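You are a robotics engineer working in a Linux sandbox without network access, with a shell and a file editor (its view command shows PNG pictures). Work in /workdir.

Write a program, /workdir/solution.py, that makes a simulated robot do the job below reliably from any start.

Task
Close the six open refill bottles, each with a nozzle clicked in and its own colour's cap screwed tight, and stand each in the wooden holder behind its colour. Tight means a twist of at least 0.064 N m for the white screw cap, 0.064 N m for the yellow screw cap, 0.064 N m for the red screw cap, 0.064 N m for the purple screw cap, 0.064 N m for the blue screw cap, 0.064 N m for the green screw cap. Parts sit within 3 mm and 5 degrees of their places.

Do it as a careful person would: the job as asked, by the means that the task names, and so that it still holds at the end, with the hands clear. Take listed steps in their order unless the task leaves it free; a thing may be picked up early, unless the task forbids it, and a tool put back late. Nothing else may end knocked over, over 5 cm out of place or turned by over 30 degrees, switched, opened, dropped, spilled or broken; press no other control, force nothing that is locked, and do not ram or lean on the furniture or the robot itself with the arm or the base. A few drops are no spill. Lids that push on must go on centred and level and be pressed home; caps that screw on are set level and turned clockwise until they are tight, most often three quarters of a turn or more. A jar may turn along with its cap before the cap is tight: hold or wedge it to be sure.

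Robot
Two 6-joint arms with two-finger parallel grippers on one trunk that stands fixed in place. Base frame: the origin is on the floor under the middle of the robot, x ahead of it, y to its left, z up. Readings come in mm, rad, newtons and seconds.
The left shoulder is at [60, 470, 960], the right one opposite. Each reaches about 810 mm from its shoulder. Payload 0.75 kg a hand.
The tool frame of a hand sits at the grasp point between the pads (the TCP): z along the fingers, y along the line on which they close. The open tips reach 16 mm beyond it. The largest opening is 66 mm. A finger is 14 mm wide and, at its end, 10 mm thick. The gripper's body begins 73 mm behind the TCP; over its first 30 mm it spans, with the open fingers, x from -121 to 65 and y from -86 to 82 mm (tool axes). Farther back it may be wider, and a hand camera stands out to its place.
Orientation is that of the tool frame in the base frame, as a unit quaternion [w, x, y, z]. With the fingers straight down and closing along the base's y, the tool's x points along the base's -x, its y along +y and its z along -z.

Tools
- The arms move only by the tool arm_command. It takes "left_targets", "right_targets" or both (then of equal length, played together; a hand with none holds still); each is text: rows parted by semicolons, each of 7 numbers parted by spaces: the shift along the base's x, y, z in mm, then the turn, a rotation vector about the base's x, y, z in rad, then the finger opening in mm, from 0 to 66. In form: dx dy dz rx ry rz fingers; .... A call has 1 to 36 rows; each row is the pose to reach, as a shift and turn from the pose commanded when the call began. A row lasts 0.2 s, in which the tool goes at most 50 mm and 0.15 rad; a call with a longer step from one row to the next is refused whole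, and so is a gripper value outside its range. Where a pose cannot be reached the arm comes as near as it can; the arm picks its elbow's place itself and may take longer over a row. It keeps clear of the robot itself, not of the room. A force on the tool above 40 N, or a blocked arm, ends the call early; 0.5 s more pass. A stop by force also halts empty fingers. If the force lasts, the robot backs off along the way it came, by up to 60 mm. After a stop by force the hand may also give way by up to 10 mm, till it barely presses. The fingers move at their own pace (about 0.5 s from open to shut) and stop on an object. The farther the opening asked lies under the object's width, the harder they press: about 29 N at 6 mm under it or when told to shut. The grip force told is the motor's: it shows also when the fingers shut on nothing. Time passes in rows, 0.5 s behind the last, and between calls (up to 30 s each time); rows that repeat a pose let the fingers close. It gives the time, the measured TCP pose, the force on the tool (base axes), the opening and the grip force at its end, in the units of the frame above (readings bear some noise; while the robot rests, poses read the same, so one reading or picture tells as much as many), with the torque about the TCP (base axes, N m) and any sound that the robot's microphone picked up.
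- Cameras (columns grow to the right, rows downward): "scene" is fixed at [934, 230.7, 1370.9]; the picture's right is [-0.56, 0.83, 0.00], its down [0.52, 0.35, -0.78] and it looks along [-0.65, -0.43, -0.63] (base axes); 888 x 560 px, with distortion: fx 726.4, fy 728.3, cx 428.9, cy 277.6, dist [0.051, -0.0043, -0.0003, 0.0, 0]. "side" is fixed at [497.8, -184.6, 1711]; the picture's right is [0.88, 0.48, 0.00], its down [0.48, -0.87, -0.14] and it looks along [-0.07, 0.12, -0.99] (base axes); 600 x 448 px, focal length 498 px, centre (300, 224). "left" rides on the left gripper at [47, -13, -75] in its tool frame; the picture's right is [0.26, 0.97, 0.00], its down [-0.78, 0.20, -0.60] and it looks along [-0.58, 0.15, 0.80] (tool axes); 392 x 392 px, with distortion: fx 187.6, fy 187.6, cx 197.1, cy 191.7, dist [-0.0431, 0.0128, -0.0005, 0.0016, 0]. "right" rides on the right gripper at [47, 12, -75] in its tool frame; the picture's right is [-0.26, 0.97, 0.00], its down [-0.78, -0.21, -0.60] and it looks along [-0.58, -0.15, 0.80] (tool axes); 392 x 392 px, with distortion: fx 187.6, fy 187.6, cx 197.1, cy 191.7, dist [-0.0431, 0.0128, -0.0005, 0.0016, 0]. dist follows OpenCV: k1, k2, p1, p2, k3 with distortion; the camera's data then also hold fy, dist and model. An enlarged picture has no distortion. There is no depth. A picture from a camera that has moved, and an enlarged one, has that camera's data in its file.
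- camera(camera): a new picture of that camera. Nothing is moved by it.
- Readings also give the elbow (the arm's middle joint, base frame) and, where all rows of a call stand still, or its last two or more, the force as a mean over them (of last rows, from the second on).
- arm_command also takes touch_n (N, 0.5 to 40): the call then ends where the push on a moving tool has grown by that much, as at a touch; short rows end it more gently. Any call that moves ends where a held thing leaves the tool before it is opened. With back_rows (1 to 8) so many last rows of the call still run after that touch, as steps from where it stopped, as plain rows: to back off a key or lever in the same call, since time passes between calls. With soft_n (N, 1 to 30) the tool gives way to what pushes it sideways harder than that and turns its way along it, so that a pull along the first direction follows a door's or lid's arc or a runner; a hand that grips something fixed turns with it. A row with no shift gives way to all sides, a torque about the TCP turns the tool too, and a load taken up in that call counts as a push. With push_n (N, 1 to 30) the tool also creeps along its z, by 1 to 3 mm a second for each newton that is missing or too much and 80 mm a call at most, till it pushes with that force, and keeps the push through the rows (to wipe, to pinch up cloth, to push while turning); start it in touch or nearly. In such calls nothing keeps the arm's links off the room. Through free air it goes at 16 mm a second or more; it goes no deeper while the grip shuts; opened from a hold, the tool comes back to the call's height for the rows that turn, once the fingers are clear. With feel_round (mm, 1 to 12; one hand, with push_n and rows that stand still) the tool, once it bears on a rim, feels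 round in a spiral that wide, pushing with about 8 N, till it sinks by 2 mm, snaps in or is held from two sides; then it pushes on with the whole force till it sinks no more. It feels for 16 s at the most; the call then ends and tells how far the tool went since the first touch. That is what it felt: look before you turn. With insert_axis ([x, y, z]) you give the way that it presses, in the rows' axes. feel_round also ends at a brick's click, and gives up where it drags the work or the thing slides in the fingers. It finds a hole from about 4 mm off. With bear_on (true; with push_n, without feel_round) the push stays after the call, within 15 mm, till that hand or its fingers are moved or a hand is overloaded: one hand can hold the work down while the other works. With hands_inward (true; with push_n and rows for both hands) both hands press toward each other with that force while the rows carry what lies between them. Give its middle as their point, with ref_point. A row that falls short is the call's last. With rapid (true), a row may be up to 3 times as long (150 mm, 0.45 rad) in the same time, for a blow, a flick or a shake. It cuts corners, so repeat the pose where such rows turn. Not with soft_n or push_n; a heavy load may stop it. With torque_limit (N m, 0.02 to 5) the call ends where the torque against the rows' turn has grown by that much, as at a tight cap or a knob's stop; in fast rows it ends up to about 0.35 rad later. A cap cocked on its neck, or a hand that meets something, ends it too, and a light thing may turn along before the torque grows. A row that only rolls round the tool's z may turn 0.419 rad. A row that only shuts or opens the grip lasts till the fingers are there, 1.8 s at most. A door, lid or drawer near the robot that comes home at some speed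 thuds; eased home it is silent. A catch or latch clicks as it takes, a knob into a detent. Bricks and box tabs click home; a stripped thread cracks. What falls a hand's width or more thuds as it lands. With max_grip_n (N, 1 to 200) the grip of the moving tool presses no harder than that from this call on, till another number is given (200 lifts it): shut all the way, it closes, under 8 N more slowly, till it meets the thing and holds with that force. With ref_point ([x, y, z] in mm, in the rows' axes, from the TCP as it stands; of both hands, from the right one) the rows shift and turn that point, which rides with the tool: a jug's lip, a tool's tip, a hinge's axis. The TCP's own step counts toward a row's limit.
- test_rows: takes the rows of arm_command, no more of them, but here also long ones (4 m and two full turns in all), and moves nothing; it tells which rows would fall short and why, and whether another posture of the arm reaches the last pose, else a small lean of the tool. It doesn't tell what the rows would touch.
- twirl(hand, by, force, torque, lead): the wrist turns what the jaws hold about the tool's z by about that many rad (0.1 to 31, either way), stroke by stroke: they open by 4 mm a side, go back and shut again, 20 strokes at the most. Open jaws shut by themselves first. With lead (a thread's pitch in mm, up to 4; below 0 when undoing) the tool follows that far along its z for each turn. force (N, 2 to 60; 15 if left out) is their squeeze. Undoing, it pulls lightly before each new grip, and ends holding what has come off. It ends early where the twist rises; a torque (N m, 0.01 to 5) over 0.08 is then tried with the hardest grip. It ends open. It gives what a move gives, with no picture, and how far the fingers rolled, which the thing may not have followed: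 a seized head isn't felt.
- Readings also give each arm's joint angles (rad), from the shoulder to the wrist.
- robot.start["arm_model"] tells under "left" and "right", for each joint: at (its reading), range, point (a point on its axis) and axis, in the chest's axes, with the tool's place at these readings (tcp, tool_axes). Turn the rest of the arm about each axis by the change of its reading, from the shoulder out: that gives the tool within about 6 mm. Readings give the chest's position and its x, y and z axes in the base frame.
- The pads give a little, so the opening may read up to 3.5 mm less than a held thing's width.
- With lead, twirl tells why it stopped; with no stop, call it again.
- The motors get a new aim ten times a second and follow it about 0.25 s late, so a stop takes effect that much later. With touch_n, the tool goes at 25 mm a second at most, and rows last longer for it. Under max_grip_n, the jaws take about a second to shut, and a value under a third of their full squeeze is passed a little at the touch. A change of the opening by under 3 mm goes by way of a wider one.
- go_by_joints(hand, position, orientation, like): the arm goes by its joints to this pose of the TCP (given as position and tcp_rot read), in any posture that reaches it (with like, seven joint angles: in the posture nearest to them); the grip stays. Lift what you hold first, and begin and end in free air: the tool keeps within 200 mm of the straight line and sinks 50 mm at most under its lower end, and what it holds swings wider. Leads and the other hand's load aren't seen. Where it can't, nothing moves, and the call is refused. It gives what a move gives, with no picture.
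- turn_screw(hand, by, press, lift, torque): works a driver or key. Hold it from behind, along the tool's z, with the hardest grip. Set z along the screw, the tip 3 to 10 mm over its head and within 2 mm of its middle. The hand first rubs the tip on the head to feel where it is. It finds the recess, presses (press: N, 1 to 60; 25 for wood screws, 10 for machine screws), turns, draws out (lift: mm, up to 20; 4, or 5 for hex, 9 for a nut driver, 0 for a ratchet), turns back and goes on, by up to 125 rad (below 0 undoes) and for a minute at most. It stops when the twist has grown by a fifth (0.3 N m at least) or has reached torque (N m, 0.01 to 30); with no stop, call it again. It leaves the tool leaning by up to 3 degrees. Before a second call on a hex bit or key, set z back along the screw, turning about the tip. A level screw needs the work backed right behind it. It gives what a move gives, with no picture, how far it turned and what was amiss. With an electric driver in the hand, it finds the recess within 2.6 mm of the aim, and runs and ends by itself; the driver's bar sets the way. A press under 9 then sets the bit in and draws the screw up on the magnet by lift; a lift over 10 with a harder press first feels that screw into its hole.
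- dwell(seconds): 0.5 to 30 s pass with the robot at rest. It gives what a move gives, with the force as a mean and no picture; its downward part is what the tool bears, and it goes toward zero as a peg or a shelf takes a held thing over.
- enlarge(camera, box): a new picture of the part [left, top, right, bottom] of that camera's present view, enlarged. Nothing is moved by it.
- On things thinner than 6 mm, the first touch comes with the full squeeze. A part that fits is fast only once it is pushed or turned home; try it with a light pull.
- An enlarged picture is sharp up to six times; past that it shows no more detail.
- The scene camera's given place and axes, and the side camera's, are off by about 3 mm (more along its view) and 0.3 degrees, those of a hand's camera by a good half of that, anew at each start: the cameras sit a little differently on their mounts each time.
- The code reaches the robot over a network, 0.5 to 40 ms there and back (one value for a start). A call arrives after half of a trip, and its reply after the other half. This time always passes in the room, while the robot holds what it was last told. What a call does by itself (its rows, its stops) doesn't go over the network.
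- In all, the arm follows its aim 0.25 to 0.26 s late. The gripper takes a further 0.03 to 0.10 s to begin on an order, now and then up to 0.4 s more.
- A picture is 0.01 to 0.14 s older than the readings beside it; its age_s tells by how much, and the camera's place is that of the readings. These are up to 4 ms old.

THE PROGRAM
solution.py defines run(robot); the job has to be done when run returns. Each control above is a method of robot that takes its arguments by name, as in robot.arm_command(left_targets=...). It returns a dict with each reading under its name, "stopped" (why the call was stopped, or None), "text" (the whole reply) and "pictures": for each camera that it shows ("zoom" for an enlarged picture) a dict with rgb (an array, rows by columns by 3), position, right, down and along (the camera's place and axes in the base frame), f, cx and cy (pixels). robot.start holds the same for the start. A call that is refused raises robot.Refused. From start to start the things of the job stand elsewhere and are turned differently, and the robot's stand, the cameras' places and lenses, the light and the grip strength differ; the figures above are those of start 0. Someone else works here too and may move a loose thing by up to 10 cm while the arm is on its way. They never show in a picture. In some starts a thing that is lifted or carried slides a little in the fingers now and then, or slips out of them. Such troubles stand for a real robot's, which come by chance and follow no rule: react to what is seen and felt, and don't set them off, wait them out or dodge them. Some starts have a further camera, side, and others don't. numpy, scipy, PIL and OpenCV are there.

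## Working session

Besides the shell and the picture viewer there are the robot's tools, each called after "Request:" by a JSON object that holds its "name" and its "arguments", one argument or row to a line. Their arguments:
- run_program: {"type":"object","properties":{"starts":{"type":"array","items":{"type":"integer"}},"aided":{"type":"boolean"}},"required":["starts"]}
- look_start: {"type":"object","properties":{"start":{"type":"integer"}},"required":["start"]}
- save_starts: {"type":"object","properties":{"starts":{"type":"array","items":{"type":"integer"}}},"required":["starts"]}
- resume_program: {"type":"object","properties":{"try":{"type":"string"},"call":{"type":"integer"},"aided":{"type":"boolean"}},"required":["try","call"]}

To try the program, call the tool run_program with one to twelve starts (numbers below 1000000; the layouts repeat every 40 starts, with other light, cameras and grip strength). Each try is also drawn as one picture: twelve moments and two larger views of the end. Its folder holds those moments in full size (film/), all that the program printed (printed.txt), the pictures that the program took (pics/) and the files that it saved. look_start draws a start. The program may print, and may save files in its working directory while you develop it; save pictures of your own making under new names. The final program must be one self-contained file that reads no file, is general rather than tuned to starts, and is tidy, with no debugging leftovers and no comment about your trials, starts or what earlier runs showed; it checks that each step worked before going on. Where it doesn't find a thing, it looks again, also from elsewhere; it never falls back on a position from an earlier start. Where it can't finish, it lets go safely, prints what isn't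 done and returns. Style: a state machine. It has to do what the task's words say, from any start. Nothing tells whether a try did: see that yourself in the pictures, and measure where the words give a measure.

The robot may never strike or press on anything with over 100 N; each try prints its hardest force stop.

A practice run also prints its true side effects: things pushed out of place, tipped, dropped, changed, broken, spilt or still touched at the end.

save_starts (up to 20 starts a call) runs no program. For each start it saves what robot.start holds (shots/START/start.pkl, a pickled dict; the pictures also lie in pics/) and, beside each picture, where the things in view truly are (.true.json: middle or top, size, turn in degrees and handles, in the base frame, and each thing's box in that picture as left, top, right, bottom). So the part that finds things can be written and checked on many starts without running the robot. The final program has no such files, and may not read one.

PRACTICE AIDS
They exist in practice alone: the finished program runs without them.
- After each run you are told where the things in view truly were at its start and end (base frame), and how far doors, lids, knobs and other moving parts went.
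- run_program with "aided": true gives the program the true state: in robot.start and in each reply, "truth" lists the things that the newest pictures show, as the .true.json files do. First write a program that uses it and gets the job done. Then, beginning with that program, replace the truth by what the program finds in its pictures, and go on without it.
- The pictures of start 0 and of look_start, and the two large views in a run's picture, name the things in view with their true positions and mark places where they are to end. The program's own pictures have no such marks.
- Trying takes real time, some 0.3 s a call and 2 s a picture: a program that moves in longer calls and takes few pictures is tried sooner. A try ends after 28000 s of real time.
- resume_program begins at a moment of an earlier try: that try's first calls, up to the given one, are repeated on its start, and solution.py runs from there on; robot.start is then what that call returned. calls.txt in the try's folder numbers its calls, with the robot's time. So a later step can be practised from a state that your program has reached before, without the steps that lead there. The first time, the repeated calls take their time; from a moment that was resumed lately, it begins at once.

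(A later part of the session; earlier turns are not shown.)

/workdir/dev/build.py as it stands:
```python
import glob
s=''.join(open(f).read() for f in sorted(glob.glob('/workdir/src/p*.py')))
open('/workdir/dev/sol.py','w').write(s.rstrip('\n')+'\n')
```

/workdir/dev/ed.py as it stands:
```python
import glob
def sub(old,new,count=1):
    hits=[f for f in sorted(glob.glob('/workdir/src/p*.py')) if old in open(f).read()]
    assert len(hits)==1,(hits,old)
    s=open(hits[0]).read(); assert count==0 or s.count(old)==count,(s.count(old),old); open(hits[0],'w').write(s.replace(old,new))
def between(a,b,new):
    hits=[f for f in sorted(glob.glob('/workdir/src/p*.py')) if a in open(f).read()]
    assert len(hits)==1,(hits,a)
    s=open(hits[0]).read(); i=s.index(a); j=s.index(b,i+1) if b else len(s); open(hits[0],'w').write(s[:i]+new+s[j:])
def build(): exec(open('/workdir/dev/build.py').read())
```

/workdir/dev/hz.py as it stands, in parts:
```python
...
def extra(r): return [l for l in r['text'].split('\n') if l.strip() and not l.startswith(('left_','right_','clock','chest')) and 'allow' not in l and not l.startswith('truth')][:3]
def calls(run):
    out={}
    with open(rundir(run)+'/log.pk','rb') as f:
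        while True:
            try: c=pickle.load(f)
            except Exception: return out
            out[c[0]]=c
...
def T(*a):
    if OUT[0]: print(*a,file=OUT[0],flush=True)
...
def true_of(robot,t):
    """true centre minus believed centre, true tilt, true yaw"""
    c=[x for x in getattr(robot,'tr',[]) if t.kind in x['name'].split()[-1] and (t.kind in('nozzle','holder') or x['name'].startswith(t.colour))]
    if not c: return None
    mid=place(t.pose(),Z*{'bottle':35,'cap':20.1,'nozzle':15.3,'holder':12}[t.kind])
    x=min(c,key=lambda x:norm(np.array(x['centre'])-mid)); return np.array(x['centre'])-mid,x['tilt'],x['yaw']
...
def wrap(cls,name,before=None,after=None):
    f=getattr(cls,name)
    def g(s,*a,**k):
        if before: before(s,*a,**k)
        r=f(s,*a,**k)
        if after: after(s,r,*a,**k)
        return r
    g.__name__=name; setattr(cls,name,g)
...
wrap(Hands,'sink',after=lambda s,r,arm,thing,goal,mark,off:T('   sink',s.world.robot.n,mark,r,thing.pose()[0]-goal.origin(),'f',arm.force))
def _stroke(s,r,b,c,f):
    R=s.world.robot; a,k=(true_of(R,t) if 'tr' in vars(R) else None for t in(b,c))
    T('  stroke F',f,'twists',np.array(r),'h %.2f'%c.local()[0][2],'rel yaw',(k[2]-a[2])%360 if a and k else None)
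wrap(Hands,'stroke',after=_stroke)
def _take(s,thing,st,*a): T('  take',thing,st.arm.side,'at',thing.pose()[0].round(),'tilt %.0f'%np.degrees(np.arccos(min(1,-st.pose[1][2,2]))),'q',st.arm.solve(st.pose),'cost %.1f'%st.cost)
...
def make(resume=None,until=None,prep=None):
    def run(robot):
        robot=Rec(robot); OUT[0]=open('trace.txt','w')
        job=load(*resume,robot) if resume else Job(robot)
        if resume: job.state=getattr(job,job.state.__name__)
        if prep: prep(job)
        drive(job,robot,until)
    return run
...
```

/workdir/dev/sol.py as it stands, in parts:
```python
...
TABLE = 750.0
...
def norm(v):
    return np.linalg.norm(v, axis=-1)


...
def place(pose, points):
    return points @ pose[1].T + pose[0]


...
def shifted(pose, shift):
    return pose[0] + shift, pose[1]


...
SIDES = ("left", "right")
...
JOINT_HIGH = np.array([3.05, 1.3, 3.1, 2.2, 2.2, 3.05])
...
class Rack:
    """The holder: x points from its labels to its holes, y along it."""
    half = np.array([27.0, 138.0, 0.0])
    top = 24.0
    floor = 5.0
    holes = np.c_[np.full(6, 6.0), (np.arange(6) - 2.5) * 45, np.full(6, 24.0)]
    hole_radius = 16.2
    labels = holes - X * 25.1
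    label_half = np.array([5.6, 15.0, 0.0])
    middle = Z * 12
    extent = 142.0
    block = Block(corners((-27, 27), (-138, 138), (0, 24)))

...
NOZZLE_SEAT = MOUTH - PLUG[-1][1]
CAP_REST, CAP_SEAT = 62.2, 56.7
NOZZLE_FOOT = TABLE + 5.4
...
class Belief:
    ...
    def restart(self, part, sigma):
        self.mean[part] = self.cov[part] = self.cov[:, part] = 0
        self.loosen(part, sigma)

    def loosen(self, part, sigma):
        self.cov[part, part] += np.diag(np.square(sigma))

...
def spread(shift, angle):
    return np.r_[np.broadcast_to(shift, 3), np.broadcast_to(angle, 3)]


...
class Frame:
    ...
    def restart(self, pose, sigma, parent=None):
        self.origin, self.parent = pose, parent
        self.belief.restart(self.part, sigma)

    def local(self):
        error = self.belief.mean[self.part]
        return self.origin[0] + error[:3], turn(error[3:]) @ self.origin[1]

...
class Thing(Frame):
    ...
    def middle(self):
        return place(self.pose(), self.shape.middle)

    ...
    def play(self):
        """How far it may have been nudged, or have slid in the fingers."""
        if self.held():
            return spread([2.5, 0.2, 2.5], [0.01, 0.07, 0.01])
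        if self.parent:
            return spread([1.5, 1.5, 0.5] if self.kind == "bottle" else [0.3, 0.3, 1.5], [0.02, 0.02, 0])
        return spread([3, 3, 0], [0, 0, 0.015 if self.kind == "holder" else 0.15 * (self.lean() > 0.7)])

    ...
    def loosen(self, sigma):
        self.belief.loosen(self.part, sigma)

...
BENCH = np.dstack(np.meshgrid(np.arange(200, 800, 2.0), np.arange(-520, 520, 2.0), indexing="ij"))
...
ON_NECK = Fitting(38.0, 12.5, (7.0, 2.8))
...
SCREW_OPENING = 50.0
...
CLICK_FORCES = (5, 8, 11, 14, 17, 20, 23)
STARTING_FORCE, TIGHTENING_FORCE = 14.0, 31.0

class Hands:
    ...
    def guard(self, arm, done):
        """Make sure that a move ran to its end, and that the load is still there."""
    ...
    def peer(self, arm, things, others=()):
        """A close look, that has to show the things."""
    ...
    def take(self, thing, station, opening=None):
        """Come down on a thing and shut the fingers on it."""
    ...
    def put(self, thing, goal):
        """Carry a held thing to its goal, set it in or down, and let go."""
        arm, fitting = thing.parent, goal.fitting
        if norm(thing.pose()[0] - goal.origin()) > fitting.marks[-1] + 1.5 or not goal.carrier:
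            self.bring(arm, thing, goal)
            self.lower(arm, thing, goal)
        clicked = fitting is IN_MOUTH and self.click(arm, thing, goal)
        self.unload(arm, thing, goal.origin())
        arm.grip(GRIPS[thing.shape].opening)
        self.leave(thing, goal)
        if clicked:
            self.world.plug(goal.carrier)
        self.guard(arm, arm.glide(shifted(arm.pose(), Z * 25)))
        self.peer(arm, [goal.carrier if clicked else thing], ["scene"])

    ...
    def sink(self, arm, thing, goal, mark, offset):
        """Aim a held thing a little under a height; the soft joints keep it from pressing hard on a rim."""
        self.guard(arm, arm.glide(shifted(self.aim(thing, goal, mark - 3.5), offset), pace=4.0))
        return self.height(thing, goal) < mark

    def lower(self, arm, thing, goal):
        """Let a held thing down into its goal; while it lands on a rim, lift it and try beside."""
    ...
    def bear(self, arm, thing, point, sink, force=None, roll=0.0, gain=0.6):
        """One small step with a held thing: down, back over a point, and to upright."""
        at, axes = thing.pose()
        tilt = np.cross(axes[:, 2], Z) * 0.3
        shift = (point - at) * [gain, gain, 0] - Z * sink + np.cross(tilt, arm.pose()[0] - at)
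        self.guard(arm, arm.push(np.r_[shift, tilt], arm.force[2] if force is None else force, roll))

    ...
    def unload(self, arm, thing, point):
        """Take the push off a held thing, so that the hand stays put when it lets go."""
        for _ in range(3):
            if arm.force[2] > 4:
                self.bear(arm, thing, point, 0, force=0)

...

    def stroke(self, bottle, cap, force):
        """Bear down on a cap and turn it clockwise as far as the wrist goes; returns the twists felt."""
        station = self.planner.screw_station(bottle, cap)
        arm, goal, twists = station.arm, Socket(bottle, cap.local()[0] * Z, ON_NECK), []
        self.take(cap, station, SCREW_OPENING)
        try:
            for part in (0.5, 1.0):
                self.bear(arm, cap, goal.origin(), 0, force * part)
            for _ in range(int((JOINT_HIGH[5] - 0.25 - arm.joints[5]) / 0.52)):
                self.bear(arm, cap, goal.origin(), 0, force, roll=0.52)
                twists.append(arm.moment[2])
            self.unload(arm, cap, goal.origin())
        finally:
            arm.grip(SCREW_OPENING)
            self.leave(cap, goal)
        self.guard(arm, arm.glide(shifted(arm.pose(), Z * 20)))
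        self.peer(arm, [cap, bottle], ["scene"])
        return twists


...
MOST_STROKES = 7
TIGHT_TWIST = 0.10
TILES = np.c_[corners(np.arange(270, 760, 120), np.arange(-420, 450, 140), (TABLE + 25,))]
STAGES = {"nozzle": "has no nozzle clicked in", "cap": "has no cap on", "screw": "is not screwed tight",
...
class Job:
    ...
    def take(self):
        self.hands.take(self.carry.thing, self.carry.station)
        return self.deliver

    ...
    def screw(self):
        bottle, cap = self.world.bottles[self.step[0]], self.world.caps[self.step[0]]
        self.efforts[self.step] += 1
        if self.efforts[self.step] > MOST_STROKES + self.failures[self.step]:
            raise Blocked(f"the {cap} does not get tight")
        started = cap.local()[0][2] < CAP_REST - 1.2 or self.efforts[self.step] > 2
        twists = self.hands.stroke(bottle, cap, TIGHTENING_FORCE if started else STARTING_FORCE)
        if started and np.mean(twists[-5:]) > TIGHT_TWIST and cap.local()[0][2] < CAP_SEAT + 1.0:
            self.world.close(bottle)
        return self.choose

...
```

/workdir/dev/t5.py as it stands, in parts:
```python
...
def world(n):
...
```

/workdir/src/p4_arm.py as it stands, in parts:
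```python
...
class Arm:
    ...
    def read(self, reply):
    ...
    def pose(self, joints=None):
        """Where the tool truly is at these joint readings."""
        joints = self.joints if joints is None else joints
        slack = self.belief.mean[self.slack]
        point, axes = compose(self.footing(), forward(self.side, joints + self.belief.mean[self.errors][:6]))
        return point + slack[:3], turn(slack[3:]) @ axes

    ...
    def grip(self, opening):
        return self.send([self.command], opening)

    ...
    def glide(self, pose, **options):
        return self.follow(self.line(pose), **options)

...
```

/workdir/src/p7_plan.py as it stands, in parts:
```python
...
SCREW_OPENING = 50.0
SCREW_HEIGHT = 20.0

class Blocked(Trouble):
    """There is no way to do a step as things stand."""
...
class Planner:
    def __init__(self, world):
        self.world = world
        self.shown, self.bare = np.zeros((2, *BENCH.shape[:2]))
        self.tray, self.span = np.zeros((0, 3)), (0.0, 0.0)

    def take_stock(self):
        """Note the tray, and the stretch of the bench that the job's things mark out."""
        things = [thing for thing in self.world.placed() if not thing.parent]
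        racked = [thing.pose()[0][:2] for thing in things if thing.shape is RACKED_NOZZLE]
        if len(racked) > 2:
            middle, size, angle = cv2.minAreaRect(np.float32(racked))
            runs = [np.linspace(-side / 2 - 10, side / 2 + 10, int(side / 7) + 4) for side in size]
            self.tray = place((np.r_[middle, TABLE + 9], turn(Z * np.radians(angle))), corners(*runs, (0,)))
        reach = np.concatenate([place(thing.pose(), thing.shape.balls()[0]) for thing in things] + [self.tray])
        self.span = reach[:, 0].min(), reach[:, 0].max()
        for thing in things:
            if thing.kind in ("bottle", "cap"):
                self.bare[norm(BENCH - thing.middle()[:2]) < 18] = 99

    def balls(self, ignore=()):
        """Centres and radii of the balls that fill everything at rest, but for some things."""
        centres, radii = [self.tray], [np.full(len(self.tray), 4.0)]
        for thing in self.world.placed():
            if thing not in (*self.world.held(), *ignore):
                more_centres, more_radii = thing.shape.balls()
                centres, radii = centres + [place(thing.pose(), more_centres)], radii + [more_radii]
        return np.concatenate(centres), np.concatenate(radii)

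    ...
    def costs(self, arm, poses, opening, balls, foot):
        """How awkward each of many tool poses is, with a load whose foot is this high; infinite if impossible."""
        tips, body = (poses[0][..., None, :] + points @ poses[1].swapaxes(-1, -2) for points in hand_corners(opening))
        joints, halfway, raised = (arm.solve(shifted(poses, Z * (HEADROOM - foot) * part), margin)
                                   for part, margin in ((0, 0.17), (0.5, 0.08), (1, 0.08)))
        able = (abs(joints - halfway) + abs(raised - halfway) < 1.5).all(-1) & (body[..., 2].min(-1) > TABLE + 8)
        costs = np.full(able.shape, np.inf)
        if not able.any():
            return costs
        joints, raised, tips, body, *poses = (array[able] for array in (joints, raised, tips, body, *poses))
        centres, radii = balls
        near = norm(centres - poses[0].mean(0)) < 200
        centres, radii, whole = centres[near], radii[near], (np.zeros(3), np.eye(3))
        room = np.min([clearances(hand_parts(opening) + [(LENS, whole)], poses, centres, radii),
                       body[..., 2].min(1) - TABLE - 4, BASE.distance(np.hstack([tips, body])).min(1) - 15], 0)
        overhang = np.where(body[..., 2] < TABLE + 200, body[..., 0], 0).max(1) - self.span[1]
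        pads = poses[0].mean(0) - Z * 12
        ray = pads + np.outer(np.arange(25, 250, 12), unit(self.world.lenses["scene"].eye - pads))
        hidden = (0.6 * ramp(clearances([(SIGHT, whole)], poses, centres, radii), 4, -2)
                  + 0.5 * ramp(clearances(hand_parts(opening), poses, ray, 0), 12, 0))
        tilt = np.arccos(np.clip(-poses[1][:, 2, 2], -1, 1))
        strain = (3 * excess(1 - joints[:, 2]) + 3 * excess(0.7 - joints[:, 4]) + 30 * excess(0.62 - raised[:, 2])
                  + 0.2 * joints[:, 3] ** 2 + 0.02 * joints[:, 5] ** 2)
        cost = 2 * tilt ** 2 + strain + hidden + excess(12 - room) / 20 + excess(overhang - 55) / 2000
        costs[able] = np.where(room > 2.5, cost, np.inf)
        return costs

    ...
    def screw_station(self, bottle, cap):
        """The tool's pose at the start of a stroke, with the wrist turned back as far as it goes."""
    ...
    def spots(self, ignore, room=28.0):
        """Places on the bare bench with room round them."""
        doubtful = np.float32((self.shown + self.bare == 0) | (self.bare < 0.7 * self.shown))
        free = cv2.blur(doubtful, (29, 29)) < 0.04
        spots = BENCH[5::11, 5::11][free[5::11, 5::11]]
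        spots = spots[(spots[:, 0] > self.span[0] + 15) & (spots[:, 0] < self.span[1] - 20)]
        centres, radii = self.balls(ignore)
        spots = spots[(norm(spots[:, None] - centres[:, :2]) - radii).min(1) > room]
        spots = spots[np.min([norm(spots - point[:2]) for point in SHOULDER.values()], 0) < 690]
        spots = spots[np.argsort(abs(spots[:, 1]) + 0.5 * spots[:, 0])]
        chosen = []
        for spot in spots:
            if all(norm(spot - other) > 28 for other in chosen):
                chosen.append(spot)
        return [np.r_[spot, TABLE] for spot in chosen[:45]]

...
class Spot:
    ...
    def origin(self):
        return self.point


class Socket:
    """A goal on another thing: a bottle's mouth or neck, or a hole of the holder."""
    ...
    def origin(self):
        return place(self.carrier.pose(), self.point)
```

View /workdir/view/a.jpg

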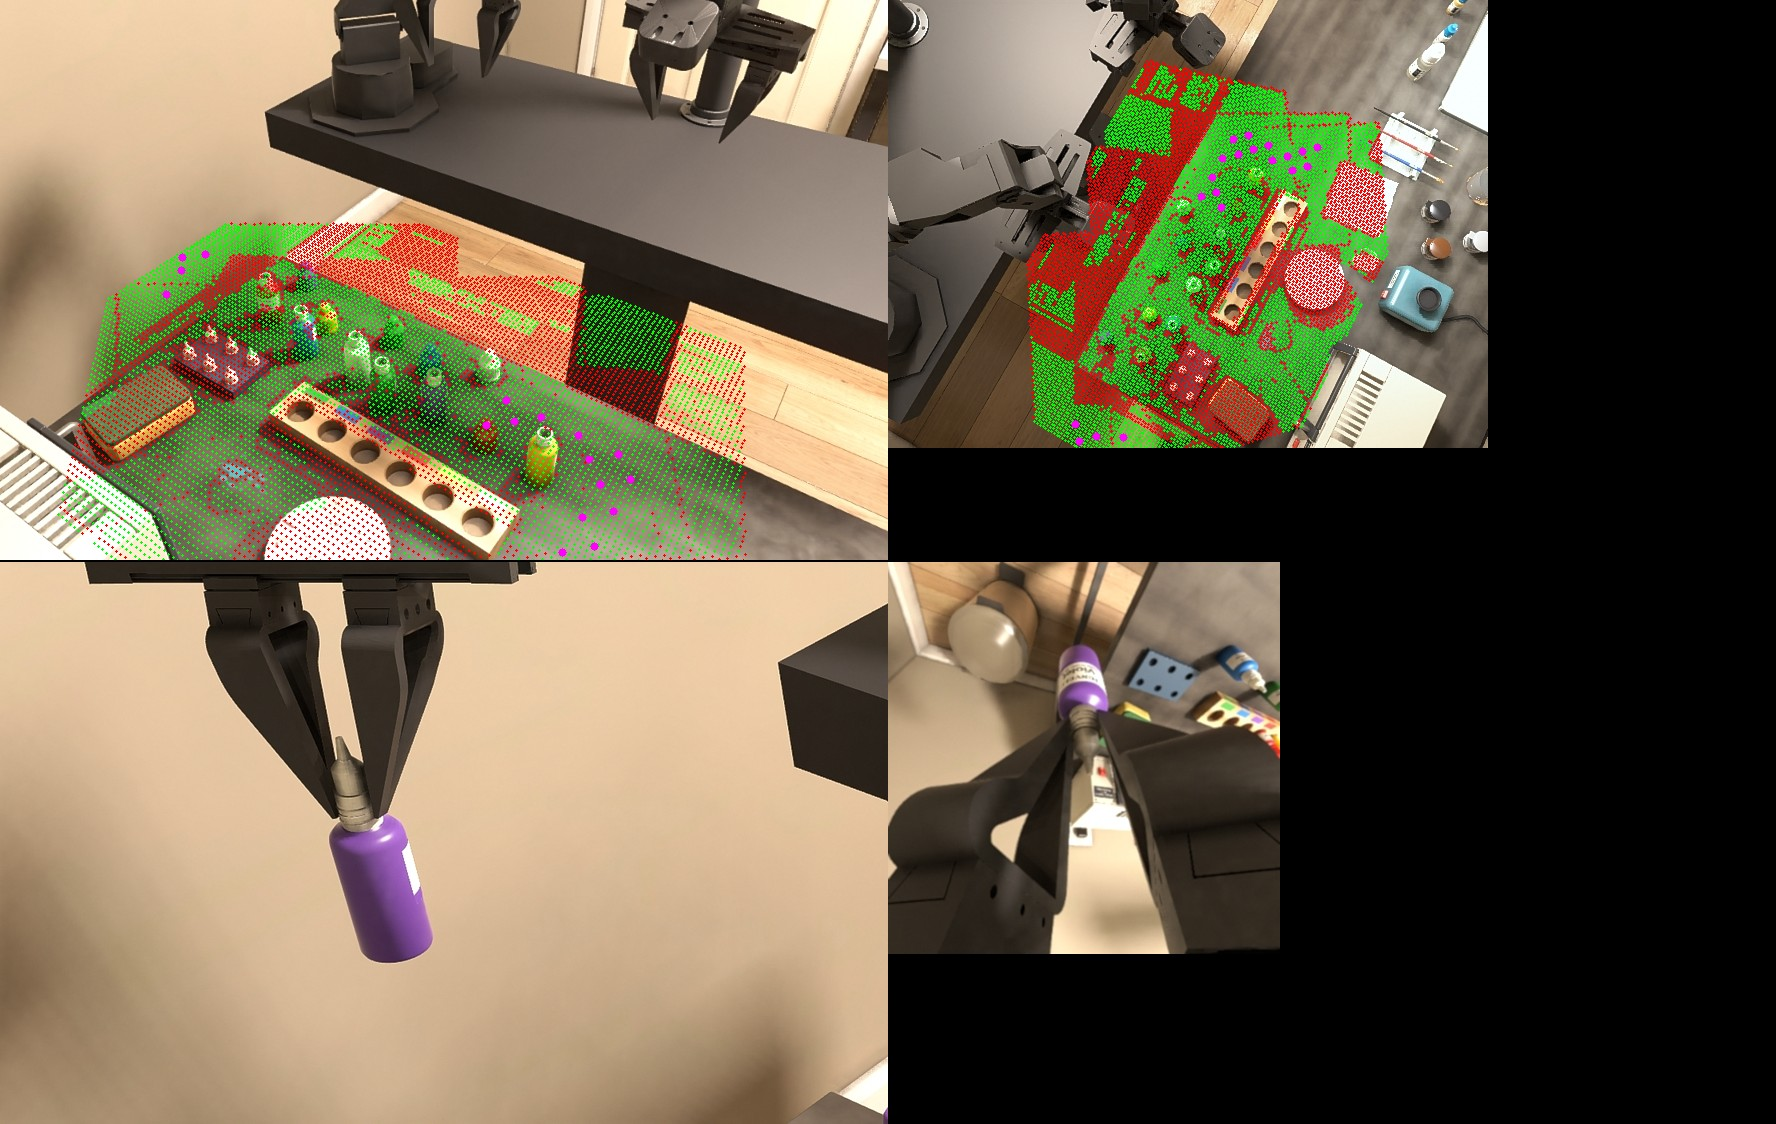

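```bash
cd /workdir/dev; cat > e.py <<'E'
from ed import *
sub('CAP_REST, CAP_SEAT = 62.2, 56.7','CAP_REST, CAP_SEAT, PITCH = 62.0, 56.0, 3.0')
sub('floor = 5.0','floor = 6.0')
sub('SCREW_HEIGHT = 20.0','SCREW_HEIGHT = 24.0')
sub('STARTING_FORCE, TIGHTENING_FORCE = 14.0, 31.0','STARTING_FORCE, TIGHTENING_FORCE = 14.0, 30.0\nSCREW_STEP = 0.53\nTIGHT_TWIST = 0.10')
sub('TIGHT_TWIST = 0.10\nTILES','TILES')
between('    def stroke(self, bottle, cap, force):',None,'''    def stroke(self, bottle, cap):
        """Turn a cap clockwise as far as the wrist goes; tells whether it has become tight.

        Once the cap should be down, the hand bears on it so hard that the bench holds the bottle.
        """
        station = self.planner.screw_station(bottle, cap)
        arm, height, twists, force = station.arm, cap.local()[0][2], [], 0
        goal = Socket(bottle, Z * height, ON_NECK)
        self.take(cap, station, SCREW_OPENING)
        try:
            while arm.joints[5] + SCREW_STEP < JOINT_HIGH[5] - 0.15 and not tight(twists):
                seated = height < CAP_SEAT + 0.15
                wanted = min(TIGHTENING_FORCE, arm.squeeze - 1) if seated else STARTING_FORCE
                for _ in range(2 * (wanted > force + 3)):
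                    self.bear(arm, cap, goal.origin(), 0, wanted)
                force = wanted
                self.bear(arm, cap, goal.origin(), 0, force, roll=SCREW_STEP)
                height = max(CAP_SEAT, height - PITCH * SCREW_STEP / (2 * np.pi))
                if cap.pose()[0][2] < TABLE + height - 7.5:
                    break
                twists += [arm.moment[2]] * bool(seated)
            self.unload(arm, cap, goal.origin())
        finally:
            arm.grip(SCREW_OPENING)
            cap.restart((Z * height, np.eye(3)), spread([0.3, 0.3, 1.2], [0.02, 0.02, 0]), bottle)
            bottle.loosen(bottle.play())
        self.guard(arm, arm.glide(shifted(arm.pose(), Z * 20)))
        self.peer(arm, [cap, bottle], ["scene"])
        return tight(twists) and cap.local()[0][2] < CAP_SEAT + 1.2


def tight(twists):
    return len(twists) >= 4 and np.mean(twists[-4:]) > TIGHT_TWIST


''')
sub('''        started = cap.local()[0][2] < CAP_REST - 1.2 or self.efforts[self.step] > 2
        twists = self.hands.stroke(bottle, cap, TIGHTENING_FORCE if started else STARTING_FORCE)
        if started and np.mean(twists[-5:]) > TIGHT_TWIST and cap.local()[0][2] < CAP_SEAT + 1.0:
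''','''        if self.hands.stroke(bottle, cap):
''')
sub('''            self.lower(arm, thing, goal)
''','''            self.lower(arm, thing, goal)
        if not goal.carrier and self.sink(arm, thing, goal, -4.0, 0):
            self.planner.rule_out(goal.origin())
            raise Blocked(f"there is no bench under the {thing}")
''')
between('        reach = np.concatenate([place(thing.pose()','    def balls(self, ignore','''        marks = np.concatenate([place(thing.pose(), thing.shape.balls()[0]) for thing in things] + [self.tray])
        self.marks = cv2.convexHull(np.float32(np.r_[self.marks, marks[:, :2]]))[:, 0]
        for thing in things:
            if thing.kind in ("bottle", "cap"):
                self.bare[norm(BENCH - thing.middle()[:2]) < 18] = 99

    def rule_out(self, spot):
        self.shown[norm(BENCH - spot[:2]) < 50] = np.inf

''')
sub('self.tray, self.span = np.zeros((0, 3)), (0.0, 0.0)','self.tray, self.marks = np.zeros((0, 3)), np.zeros((0, 2))')
sub('- self.span[1]\n','- self.marks[:, 0].max()\n')
between('        doubtful = np.float32(','        centres, radii = self.balls(ignore)\n        spots','''        rim = ConvexHull(self.marks).equations
        beyond = (BENCH @ rim[:, :2].T + rim[:, 2]).max(2)
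        bare = np.uint8((self.bare > 0) & (self.bare >= 0.7 * self.shown))
        patches = cv2.connectedComponents(cv2.erode(bare, np.ones((3, 3))), connectivity=4)[1]
        joined = np.isin(patches, patches[(beyond < -5) & (patches > 0)])
        free = (joined & (cv2.blur(np.float32(bare), (29, 29)) > 0.96) & (beyond < 110)
                & (BENCH[..., 0] > self.marks[:, 0].min() + 15) & (BENCH[..., 0] < self.marks[:, 0].max() - 20))
        spots = BENCH[5::11, 5::11][free[5::11, 5::11]]
''')
build()
E
python3 e.py; python3 - <<'E'
s=open('/workdir/dev/hz.py').read()
i=s.index('def _stroke('); j=s.index("wrap(Hands,'stroke'")
s=s[:i]+'''def _stroke(s,r,b,c):
    R=s.world.robot; a,k=(true_of(R,t) if 'tr' in vars(R) else None for t in(b,c))
    T('  stroke',r,'h %.2f'%c.local()[0][2],'rel yaw',(k[2]-a[2])%360 if a and k else None,'mz',np.array(MZ)); MZ.clear()
MZ=[]
wrap(Hands,'bear',after=lambda s,r,arm,thing,point,sink,force=None,roll=0:MZ.append(arm.moment[2]) if roll else None)
'''+s[j:]
open('/workdir/dev/hz.py','w').write(s)
E
cat > ../solution.py <<'E'
import sys; sys.path.insert(0,'/workdir/dev')
from hz import *
run=make(until=lambda job: job.failures.total()>2)
E
```

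```text
(no output)
```

Request:
{"name": "run_program", "arguments": {
  "starts": [0,1,2,3],
  "aided": true
}}

```text
start 0: the program ran to its end; ended at 1651 s after 1472 calls; force stops 0; side effects: none; picture: runs/029_start0/film.png
truly, at the start (base frame, mm): wooden bottle holder middle [582.0, -60.0, 762.0], turned -92.0 degrees; white refill bottle middle [497.0, -163.0, 785.0], turned -93.0 degrees; yellow refill bottle middle [502.0, 71.0, 785.0], turned -84.0 degrees; red refill bottle middle [476.0, -318.0, 785.0], turned 101.0 degrees; purple refill bottle middle [496.0, -60.0, 785.0], turned -61.0 degrees; blue refill bottle middle [498.0, -242.0, 785.0], turned -79.0 degrees; green refill bottle middle [513.0, -115.0, 785.0], turned -66.0 degrees; dropper nozzle middle [553.0, -274.0, 770.0], turned -90.0 degrees; white screw cap middle [409.0, -42.0, 770.0], turned -102.0 degrees; dropper nozzle middle [553.0, -308.0, 770.0], turned -90.0 degrees; yellow screw cap middle [451.0, -249.0, 770.0], turned -81.0 degrees; dropper nozzle middle [553.0, -342.0, 770.0], turned -90.0 degrees; red screw cap middle [497.0, 5.0, 770.0], turned -166.0 degrees; dropper nozzle middle [587.0, -274.0, 770.0], turned -90.0 degrees; purple screw cap middle [401.0, -325.0, 770.0], turned -96.0 degrees; dropper nozzle middle [587.0, -308.0, 770.0], turned -90.0 degrees
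truly, at the end (base frame, mm): wooden bottle holder middle [580.0, -61.0, 762.0], turned -92.0 degrees; white refill bottle middle [590.0, 52.0, 791.0], turned 55.0 degrees; yellow refill bottle middle [589.0, 7.0, 791.0], turned 95.0 degrees; red refill bottle middle [588.0, -38.0, 791.0], turned 7.0 degrees; purple refill bottle middle [585.0, -84.0, 791.0], turned -171.0 degrees; blue refill bottle middle [585.0, -127.0, 791.0], turned -149.0 degrees; green refill bottle middle [582.0, -173.0, 791.0], turned -75.0 degrees; dropper nozzle middle [585.0, -127.0, 833.0], turned -174.0 degrees; white screw cap middle [590.0, 52.0, 832.0], turned 70.0 degrees; dropper nozzle middle [588.0, -38.0, 833.0], turned 164.0 degrees; yellow screw cap middle [589.0, 7.0, 832.0], turned 124.0 degrees; dropper nozzle middle [589.0, 7.0, 833.0], turned 45.0 degrees; red screw cap middle [588.0, -38.0, 832.0], turned 161.0 degrees; dropper nozzle middle [585.0, -84.0, 833.0], turned -165.0 degrees; purple screw cap middle [585.0, -84.0, 832.0], turned -38.0 degrees; dropper nozzle middle [590.0, 52.0, 833.0], turned 72.0 degrees

start 1: the program ran to its end; ended at 1647 s after 1405 calls; force stops 0; side effects: none; picture: runs/029_start1/film.png
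truly, at the start (base frame, mm): wooden bottle holder middle [483.0, 59.0, 762.0], turned -86.0 degrees; white refill bottle middle [400.0, -39.0, 785.0], turned -84.0 degrees; yellow refill bottle middle [381.0, 168.0, 785.0], turned -72.0 degrees; red refill bottle middle [396.0, -174.0, 785.0], turned -83.0 degrees; purple refill bottle middle [405.0, 99.0, 785.0], turned -81.0 degrees; blue refill bottle middle [396.0, -87.0, 785.0], turned -105.0 degrees; green refill bottle middle [405.0, 23.0, 785.0], turned -67.0 degrees; dropper nozzle middle [450.0, -147.0, 770.0], turned -87.0 degrees; white screw cap middle [401.0, 223.0, 770.0], turned -72.0 degrees; dropper nozzle middle [452.0, -181.0, 770.0], turned -87.0 degrees; yellow screw cap middle [313.0, -113.0, 770.0], turned -75.0 degrees; dropper nozzle middle [453.0, -215.0, 770.0], turned -87.0 degrees; red screw cap middle [306.0, 97.0, 770.0], turned -102.0 degrees; dropper nozzle middle [484.0, -146.0, 770.0], turned -87.0 degrees; purple screw cap middle [321.0, -198.0, 770.0], turned -52.0 degrees; dropper nozzle middle [486.0, -180.0, 770.0], turned -87.0 degrees
truly, at the end (base frame, mm): wooden bottle holder middle [480.0, 61.0, 762.0], turned -86.0 degrees; white refill bottle middle [479.0, 173.0, 791.0], turned -154.0 degrees; yellow refill bottle middle [481.0, 130.0, 791.0], turned -137.0 degrees; red refill bottle middle [485.0, 84.0, 791.0], turned 120.0 degrees; purple refill bottle middle [487.0, 40.0, 791.0], turned 77.0 degrees; blue refill bottle middle [491.0, -5.0, 791.0], turned 42.0 degrees; green refill bottle middle [493.0, -51.0, 791.0], turned 166.0 degrees; dropper nozzle middle [479.0, 173.0, 833.0], turned -179.0 degrees; white screw cap middle [479.0, 173.0, 832.0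], turned 170.0 degrees; dropper nozzle middle [487.0, 40.0, 833.0], turned 45.0 degrees; yellow screw cap middle [481.0, 130.0, 832.0], turned 6.0 degrees; dropper nozzle middle [491.0, -5.0, 834.0], turned 62.0 degrees; red screw cap middle [485.0, 84.0, 832.0], turned 41.0 degrees; dropper nozzle middle [493.0, -51.0, 833.0], turned 81.0 degrees; purple screw cap middle [487.0, 40.0, 832.0], turned 82.0 degrees; dropper nozzle middle [481.0, 130.0, 833.0], turned 175.0 degrees
688 Trouble: the purple bottle does not go in.

start 2: the program ran to its end; ended at 857 s after 759 calls; force stops 0; side effects: none; picture: runs/029_start2/film.png
truly, at the start (base frame, mm): wooden bottle holder middle [435.0, -97.0, 762.0], turned -92.0 degrees; white refill bottle middle [340.0, -162.0, 785.0], turned -101.0 degrees; yellow refill bottle middle [346.0, 0.0, 785.0], turned -85.0 degrees; red refill bottle middle [331.0, -308.0, 785.0], turned 19.0 degrees; purple refill bottle middle [371.0, -49.0, 785.0], turned -70.0 degrees; blue refill bottle middle [323.0, -237.0, 785.0], turned -82.0 degrees; green refill bottle middle [322.0, -112.0, 785.0], turned -102.0 degrees; dropper nozzle middle [403.0, -274.0, 770.0], turned -90.0 degrees; white screw cap middle [329.0, 69.0, 770.0], turned -123.0 degrees; dropper nozzle middle [403.0, -308.0, 770.0], turned -90.0 degrees; yellow screw cap middle [274.0, -241.0, 770.0], turned -93.0 degrees; dropper nozzle middle [403.0, -342.0, 770.0], turned -90.0 degrees; red screw cap middle [275.0, 39.0, 770.0], turned -98.0 degrees; dropper nozzle middle [437.0, -274.0, 770.0], turned -90.0 degrees; purple screw cap middle [356.0, -357.0, 770.0], turned -96.0 degrees; dropper nozzle middle [437.0, -308.0, 770.0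], turned -90.0 degrees
truly, at the end (base frame, mm): wooden bottle holder middle [435.0, -96.0, 762.0], turned -92.0 degrees; white refill bottle middle [444.0, 17.0, 791.0], turned 77.0 degrees; yellow refill bottle middle [443.0, -28.0, 791.0], turned 145.0 degrees; red refill bottle middle [371.0, -370.0, 764.0], turned -152.0 degrees; purple refill bottle middle [368.0, -50.0, 785.0], turned -70.0 degrees; blue refill bottle middle [324.0, -235.0, 785.0], turned -82.0 degrees; green refill bottle middle [322.0, -113.0, 785.0], turned -102.0 degrees; dropper nozzle middle [443.0, -28.0, 833.0], turned 175.0 degrees; white screw cap middle [444.0, 17.0, 832.0], turned 29.0 degrees; dropper nozzle middle [368.0, -50.0, 827.0], turned -56.0 degrees; yellow screw cap middle [443.0, -28.0, 832.0], turned -169.0 degrees; dropper nozzle middle [444.0, 17.0, 833.0], turned 124.0 degrees; red screw cap middle [390.0, -407.0, 764.0], turned -152.0 degrees; dropper nozzle middle [322.0, -113.0, 827.0], turned 137.0 degrees; purple screw cap middle [305.0, -366.0, 770.0], turned -96.0 degrees; dropper nozzle middle [324.0, -235.0, 828.0], turned 126.0 degrees
745 Trouble: the purple cap is no longer where it was.
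758 Trouble: the red bottle slipped out of the fingers.
759 Trouble: the right arm was stopped: stopped in row 2 (right hand): the held thing left the tool; the commanded pose is now the measured one.

start 3: the program ran to its end; ended at 1607 s after 1390 calls; force stops 0; side effects: none; picture: runs/029_start3/film.png
truly, at the start (base frame, mm): wooden bottle holder middle [527.0, -26.0, 762.0], turned -87.0 degrees; white refill bottle middle [460.0, -118.0, 785.0], turned -77.0 degrees; yellow refill bottle middle [454.0, 78.0, 785.0], turned -60.0 degrees; red refill bottle middle [440.0, -263.0, 785.0], turned -86.0 degrees; purple refill bottle middle [448.0, 7.0, 785.0], turned -153.0 degrees; blue refill bottle middle [440.0, -192.0, 785.0], turned -109.0 degrees; green refill bottle middle [445.0, -64.0, 785.0], turned -71.0 degrees; dropper nozzle middle [503.0, -224.0, 770.0], turned -90.0 degrees; white screw cap middle [377.0, -20.0, 770.0], turned -84.0 degrees; dropper nozzle middle [503.0, -258.0, 770.0], turned -90.0 degrees; yellow screw cap middle [364.0, -211.0, 770.0], turned -101.0 degrees; dropper nozzle middle [503.0, -292.0, 770.0], turned -90.0 degrees; red screw cap middle [363.0, 102.0, 770.0], turned -106.0 degrees; dropper nozzle middle [537.0, -224.0, 770.0], turned -90.0 degrees; purple screw cap middle [386.0, -291.0, 770.0], turned -110.0 degrees; dropper nozzle middle [537.0, -258.0, 770.0], turned -90.0 degrees
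truly, at the end (base frame, mm): wooden bottle holder middle [530.0, -24.0, 762.0], turned -87.0 degrees; white refill bottle middle [531.0, 89.0, 791.0], turned 45.0 degrees; yellow refill bottle middle [533.0, 44.0, 791.0], turned 133.0 degrees; red refill bottle middle [535.0, -1.0, 791.0], turned 6.0 degrees; purple refill bottle middle [537.0, -45.0, 791.0], turned -153.0 degrees; blue refill bottle middle [540.0, -90.0, 791.0], turned -115.0 degrees; green refill bottle middle [542.0, -135.0, 791.0], turned -23.0 degrees; dropper nozzle middle [537.0, -45.0, 833.0], turned -77.0 degrees; white screw cap middle [531.0, 89.0, 832.0], turned 63.0 degrees; dropper nozzle middle [533.0, 45.0, 833.0], turned -114.0 degrees; yellow screw cap middle [533.0, 44.0, 832.0], turned 44.0 degrees; dropper nozzle middle [535.0, -1.0, 834.0], turned -6.0 degrees; red screw cap middle [535.0, -1.0, 832.0], turned -133.0 degrees; dropper nozzle middle [542.0, -135.0, 833.0], turned -52.0 degrees; purple screw cap middle [537.0, -45.0, 832.0], turned 116.0 degrees; dropper nozzle middle [540.0, -90.0, 834.0], turned -130.0 degrees
451 Trouble: the purple cap slipped out of the fingers.
```

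```bash
cd /workdir; for d in runs/029_*; do echo $d; grep -e PRINT -e END -e Trace -e Error $d/trace.txt; done
```

```text
runs/029_start0
END 1472 real=2710 cpu=260
runs/029_start1
PRINT Trouble: the purple bottle does not go in.
END 1405 real=2716 cpu=271
runs/029_start2
PRINT Trouble: the purple cap is no longer where it was.
PRINT Trouble: the red bottle slipped out of the fingers.
PRINT Trouble: the right arm was stopped: stopped in row 2 (right hand): the held thing left the tool; the commanded pose is now the measured one.
END 759 real=1461 cpu=196
runs/029_start3
PRINT Trouble: the purple cap slipped out of the fingers.
END 1390 real=2574 cpu=267
```

```bash
cd /workdir; tail -75 runs/029_start2/trace.txt | grep -v settle | cut -c1-175
```

```text
    pic 709 scene f3661 H79~ rB82~ bB72 rC77 pC81~
    pic 710 right f361 rB76~ bB95~ rC86 pC71~
   peer rC:[1.7 0.3 -0.2]t0/1 rB:[1.8 0.2 0.1]t0/0 local [ 0.03  0.07 57.22] [ 0.07 -0.52]
  stroke False h 57.22 rel yaw 41.0 mz [-0.01  0.06  0.04  0.07  0.02  0.05  0.05  0.02  0.04 -0.01]
== 710 screw ('red', 'screw') t=799 real=1385 cpu=188
  take red cap right at [ 333. -305.  807.] tilt 0 q [ 0.57  0.19  2.18 -0.08  0.8  -2.59] cost 0.2
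    pic 714 right f188 H80~ rB91~ gB80 bB81 rC86 gC93~ bC97 pC76
    pic 715 scene f2074 H80 rB91~ gB68~ bB68 rC63 gC84 pC95~
    pic 717 right f528 rB94~ bB97~ rC83 pC85~
   peer rC:[1.5 0.2 -0.2]t0/0 local [ 0.07  0.05 57.22] [ 0.15 -0.4 ]
    pic 719 right f427 rB92~ rC83 pC0~
   peer rC:[1.5 0.2 -0.2]t0/0 local [ 0.06  0.02 57.23] [ 0.2  -0.36]
   grip 720 0 w 24.1 32.7
   bear 721 F 14.0 off [ 0.06  0.08 -0.07] lean 0.3 f [1.6 0.7 9.2] mz 0.0 w 24.1 q5 -2.58
   bear 722 F 14.0 off [ 0.1   0.09 -0.2 ] lean 0.2 f [ 1.2  0.3 15. ] mz -0.03 w 24.1 q5 -2.58
   bear 723 F 14.0 off [ 0.12  0.02 -0.31] lean 0.3 f [ 0.2 -0.5 15.8] mz 0.03 w 24.1 q5 -2.05
   bear 724 F 14.0 off [ 0.1  -0.02 -0.44] lean 0.2 f [-0.3 -0.4 13. ] mz 0.04 w 24.1 q5 -1.52
   bear 725 F 14.0 off [-0.03 -0.01 -0.63] lean 0.2 f [-0.1 -1.1 13.8] mz 0.05 w 24.1 q5 -0.98
   bear 726 F 14.0 off [-1.09 -0.3  -0.68] lean 0.1 f [-0.4 -1.  15.1] mz 0.09 w 24.1 q5 -0.46
   bear 727 F 14.0 off [-1.44  0.13 -0.87] lean 0.2 f [-0.1 -0.6 15.1] mz 0.07 w 24.1 q5 0.06
   bear 728 F 30.0 off [-1.33  0.1  -0.94] lean 0.0 f [-0.1 -0.9 22. ] mz -0.01 w 24.1 q5 0.07
   bear 729 F 30.0 off [-1.32  0.06 -1.  ] lean 0.1 f [-2.4 -0.7 26.4] mz -0.01 w 24.1 q5 0.07
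   bear 730 F 30.0 off [-1.93  0.23 -2.  ] lean 0.4 f [-1.5 -2.2 26.6] mz 0.16 w 24.0 q5 0.57
   bear 731 F 30.0 off [-1.78  0.62 -2.16] lean 0.6 f [-1.9 -0.8 29.8] mz 0.14 w 24.0 q5 1.10
   bear 732 F 30.0 off [-0.46  1.47 -2.25] lean 0.4 f [-0.4  0.2 27.3] mz 0.12 w 23.8 q5 1.63
   bear 733 F 30.0 off [ 0.49  1.85 -2.7 ] lean 0.4 f [ 0.4  2.1 30.2] mz 0.08 w 23.8 q5 2.16
   bear 734 F 0 off [ 0.52  1.77 -2.61] lean 0.4 f [-2.3  0.6 15.3] mz 0.01 w 23.8 q5 2.17
   bear 735 F 0 off [ 1.56  1.38 -2.73] lean 0.1 f [-0.9  1.5  9.5] mz -0.02 w 23.8 q5 2.17
   bear 736 F 0 off [ 3.03  0.53 -2.75] lean 0.3 f [1.5 1.2 2.7] mz -0.03 w 23.8 q5 2.18
   grip 737 50.0 w 50.3 0.0
    pic 739 scene f3661 H80~ rB85~ bB70 rC53~ pC0~
    pic 740 right f354 rB87~ bB79~ rC67 pC0
   peer rC:[2.0 0.8 0.4]t0/1 rB:[1.8 0.5 0.1]t0/0 local [ 0.01 -0.16 55.62] [-0.45 -0.25]
  stroke True h 55.62 rel yaw 277.0 mz [0.03 0.04 0.05 0.09 0.07 0.16 0.14 0.12 0.08]
== 740 plan_shelving ('red', 'shelve') t=836 real=1431 cpu=191
== 740 take ('red', 'shelve') t=836 real=1431 cpu=191
  take red bottle right at [ 336. -305.  750.] tilt 8 q [ 0.56  0.15  2.27 -0.06  0.6  -0.1 ] cost 0.1
    pic 743 right f188 H65~ rB80 gB65~ bB88 gC85 pC0
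    pic 744 scene f2115 H80 rB80 gB77~ bB69 gC82 pC0~
    pic 745 right f261 H64~ rB82 bB84 pC0
PRINT Trouble: the purple cap is no longer where it was.
== 745 recover ('red', 'shelve') t=843 real=1439 cpu=192
== 745 search ('red', 'shelve') t=843 real=1439 cpu=192
    pic 747 scene f1792 H77~ rB79 bB74 gC91~ pC0
    pic 747 scene f1792 H77~ rB79 bB74 gC91~ pC75
    pic 748 scene f4449 rB89~ pC73
    pic 749 side f3676 rB66 pC71
  world H:[0.8 0.8 0.3]t0/0w12 rB:[1.5 0.4 0.1]t0/0w9 yB:[0.1 0.7 -0.1]t0/0w9 gB:[0.3 0.0 0.1]t0/0w14 bB:[1.1 0.2 0.1]t0/0w11 pB:[0.1 -0.2 0.2]t0/0w11 wB:[0.5 0.6 0.1]t0/1w13 
  arm left [ 3.56 21.4  16.97 35.93 49.31 29.42] [ 9.08 -6.54  1.14] mount [ 2.62  1.11 -1.98]
  arm right [-46.73  -0.37  -3.33  68.35 -18.88  -0.79] [-5.51 -3.04  1.37] mount [ 1.06 -0.    0.89]
== 749 plan_shelving ('red', 'shelve') t=846 real=1446 cpu=194
== 749 take ('red', 'shelve') t=846 real=1446 cpu=194
  take red bottle right at [ 337. -304.  750.] tilt 8 q [ 0.56  0.15  2.27 -0.06  0.6  -0.1 ] cost 0.1
    pic 751 right f188 H65~ rB84 gB71~ bB83 gC88 pC85
    pic 752 scene f2115 H80 rB80 gB78~ bB70 gC83 pC77~
    pic 754 right f371 rB76 bB91~ pC57~
   peer rB:[1.5 0.4 0.1]t0/0
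    pic 756 right f327 H79~ rB75 bB90~ pC68~
   peer rB:[1.5 0.4 0.1]t0/0
   grip 757 0 w 24.0 32.8
== 757 deliver ('red', 'shelve') t=854 real=1457 cpu=196
  put red bottle to holder [441. -74. 756.]
PRINT Trouble: the red bottle slipped out of the fingers.
== 758 recover ('red', 'shelve') t=856 real=1460 cpu=196
== 758 search ('red', 'shelve') t=856 real=1460 cpu=196
   ! 759 stopped in row 2 (right hand): the held thing left the tool; the commanded pose is now the measured one ['stopped in row 2 (right hand): the held thing left the tool;
PRINT Trouble: the right arm was stopped: stopped in row 2 (right hand): the held thing left the tool; the commanded pose is now the measured one.
  world H:[0.8 0.8 0.3]t0/0w13 rB:[35.9 -65.5 -152.8]t90/0?w10 yB:[0.1 0.8 -0.1]t0/0w9 gB:[0.3 0.0 0.1]t0/0w14 bB:[1.1 0.2 0.1]t0/0w12 pB:[0.1 -0.2 0.2]t0/0w11 wB:[0.4 0.6 0.1
  arm left [ 3.57 21.39 16.98 35.93 49.31 29.45] [ 9.08 -6.55  1.14] mount [ 2.62  1.11 -1.98]
  arm right [-46.91  -0.53  -3.28  68.38 -18.82  -0.83] [-5.51 -3.02  1.3 ] mount [ 1.06 -0.    0.89]
END 759 real=1461 cpu=196
```

```bash
cd /workdir/dev; python3 - <<'E'
from hz import *
for run,ks in (('029_2',(757,758,759)),('029_3',range(449,454))):
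  C=calls(run)
  for k in ks:
    c=C[k]; r=c[3]; print(run,k,c[1],str(c[2])[:330])
    if 'clock' in r: print('   ',r['clock'],r['stopped'],extra(r),[(r[s+'_position'],r[s+'_grip_width'],r[s+'_grasp_force']) for s in SIDES])
E
grep -B8 -A22 'PRINT' ../runs/029_start3/trace.txt | grep -v -e settle | cut -c1-150
```

```text
029_2 757 arm_command {'right_targets': '0.00000 0.00000 0.00000 0.00000 0.00000 0.00000 0.00000'}
    854.0 None [] [([292.5, 468.7, 1018.4], 66.1, 0.1), ([340.7, -304.2, 823.6], 24.0, 32.8)]
029_2 758 arm_command {'right_targets': '3.78346 2.48722 35.47347 0.00902 -0.02568 -0.00240 0.00000; 3.32723 1.45693 61.80848 0.00575 -0.02776 -0.00708 0.00000; 2.81079 0.48700 88.15833 0.00291 -0.02961 -0.01209 0.00000; 2.22592 -0.41542 114.51452 0.00051 -0.03121 -0.01734 0.00000; 1.56841 -1.24607 140.86955 -0.00143 -0.03255 -0.02276 0.00000'}
    855.6 None [] [([292.5, 468.7, 1018.4], 66.1, 0.1), ([340.7, -306.5, 955.2], 0.0, 26.2)]
029_2 759 arm_command {'right_targets': '-9.51238 -30.76078 5.64814 -0.01499 0.02487 -0.11222 0.00000; -17.84595 -59.06331 13.91143 -0.02489 0.04396 -0.22096 0.00000; -26.38949 -87.24801 22.29411 -0.03386 0.06417 -0.33015 0.00000; -35.14453 -115.26050 30.80361 -0.04179 0.08558 -0.43970 0.00000; -42.30944 -142.77534 41.62470 -0.04554 0.10157 -0.54956 
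    856.5 stopped in row 2 (right hand): the held thing left the tool; the commanded pose is now the measured one ['stopped in row 2 (right hand): the held thing left the tool; the commanded pose is now the measured one'] [([292.5, 468.7, 1018.4], 66.1, 0.1), ([337.6, -310.5, 956.7], 0.0, 25.9)]
029_3 449 arm_command {'right_targets': '0.00000 0.00000 0.00000 0.00000 0.00000 0.00000 0.00000'}
    501.8 None [] [([286.0, 466.8, 1014.7], 66.1, 0.0), ([383.7, -288.1, 770.5], 24.2, 26.4)]
029_3 450 arm_command {'right_targets': '2.37843 1.45713 35.94592 0.01119 -0.01887 0.00041 0.00000; 1.40382 1.02679 62.07232 0.01155 -0.01848 0.00084 0.00000; 0.42522 0.58965 88.21228 0.01189 -0.01811 0.00134 0.00000; -0.55998 0.14158 114.36174 0.01221 -0.01776 0.00189 0.00000; -1.55381 -0.32088 140.51609 0.01250 -0.01746 0.00249 0.00000'}
    503.9 stopped in row 5 (right hand): the held thing left the tool; the commanded pose is now the measured one ['stopped in row 5 (right hand): the held thing left the tool; the commanded pose is now the measured one'] [([286.0, 466.8, 1014.7], 66.1, 0.0), ([381.7, -287.3, 901.8], 0.1, 21.1)]
029_3 451 arm_command {'right_targets': '0.00000 0.00000 0.00000 0.00000 0.00000 0.00000 0.00000'}
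    504.6 None [] [([286.0, 466.8, 1014.7], 66.1, 0.0), ([381.7, -287.3, 901.8], 0.1, 20.3)]
029_3 452 arm_command {'right_targets': '-2.92256 -6.00124 4.30468 0.00393 0.00160 -0.09002 0.00000; -5.99342 -11.95289 8.45518 0.00797 0.00323 -0.18004 0.00000; -9.20881 -17.85015 12.45024 0.01213 0.00488 -0.27004 0.00000; -13.33998 -26.23169 17.15688 0.01665 0.00969 -0.40305 0.00000; -17.73166 -34.47488 21.62199 0.02117 0.01440 -0.53605 0.00000; -2
    509.9 None [] [([286.0, 466.8, 1014.7], 66.1, 0.0), ([292.1, -469.4, 1009.6], 0.1, 20.0)]
029_3 453 enlarge {'camera': 'scene', 'box': [155, 309, 447, 494]}
    pic 445 right f389 pC85
   peer pC:[-0.1 -0.8 -0.1]t0/0
   grip 449 0 w 24.2 26.4
== 449 deliver ('purple', 'cap') t=502 real=913 cpu=142
  put purple cap to purple bottle [ 410. -134.  812.]
   ! 450 stopped in row 5 (right hand): the held thing left the tool; the commanded pose is now the measured one ['stopped in row 5 (right hand): the 
   grip 451 0 w 0.1 20.3
PRINT Trouble: the purple cap slipped out of the fingers.
== 451 recover ('purple', 'cap') t=505 real=916 cpu=142
== 451 search ('purple', 'cap') t=505 real=916 cpu=142
    pic 453 scene f1778 gB0~ bB82 pB77 wB71 yC88 gC88 bC93
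    pic 453 scene f1778 gB0~ bB83 pB77 wB71 yC88 gC88 bC93 pC35
    pic 453 scene f1778 gB0~ bB83 pB77 wB71 yC88 gC88 bC93 pC35
    pic 454 scene f3508 bB77~ yC85~ pC22
    pic 454 scene f3508 bB77~ yC85~ pC22
    pic 455 side f3676 bB37~ yC82 pC0
    pic 455 side f3676 bB24~ yC82 pC0
    pic 456 side f2279 bB75 pB78 yC84 gC78 bC64~ pC0
    pic 457 scene f1778 gB0~ bB83 pB77 wB71 yC88 gC87 bC92 pC36
    pic 457 scene f1778 gB0~ bB83 pB77 wB71 yC88 gC87 bC92 pC36
    pic 457 scene f1778 gB0~ bB83 pB78 wB72 yC88 gC87 bC94 pC72
    pic 458 scene f3508 bB79~ yC84 gC35~ pC69
    pic 458 scene f3508 bB79~ yC84 gC44~ pC69
    pic 459 side f3676 yC81 gC57 pC67
  world H:[-0.6 -1.1 -0.0]t0/0w8 rB:[0.2 -1.4 -0.0]t0/0w9 yB:[-1.2 -0.7 -0.0]t0/0w7 gB:[-0.0 -1.3 0.1]t0/0w8 bB:[-0.1 -1.0 0.1]t0/0w10 pB:[-0.1 -1.3 0
  arm left [-5.4   5.34 -4.38 -6.93 -2.81  7.9 ] [1.45 5.08 0.4 ] mount [ 2.29  0.38 -0.46]
  arm right [ -7.92   5.44  -4.02 -13.8   29.55  16.26] [ 3.78  2.05 -1.95] mount [-0.11  0.32  0.9 ]
== 459 plan_cap ('purple', 'cap') t=510 real=945 cpu=154
== 459 take ('purple', 'cap') t=510 real=946 cpu=154
  take purple cap right at [ 388. -289.  763.] tilt 35 q [ 0.83  0.43  2.29 -1.28  0.56  2.36] cost 1.5
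```

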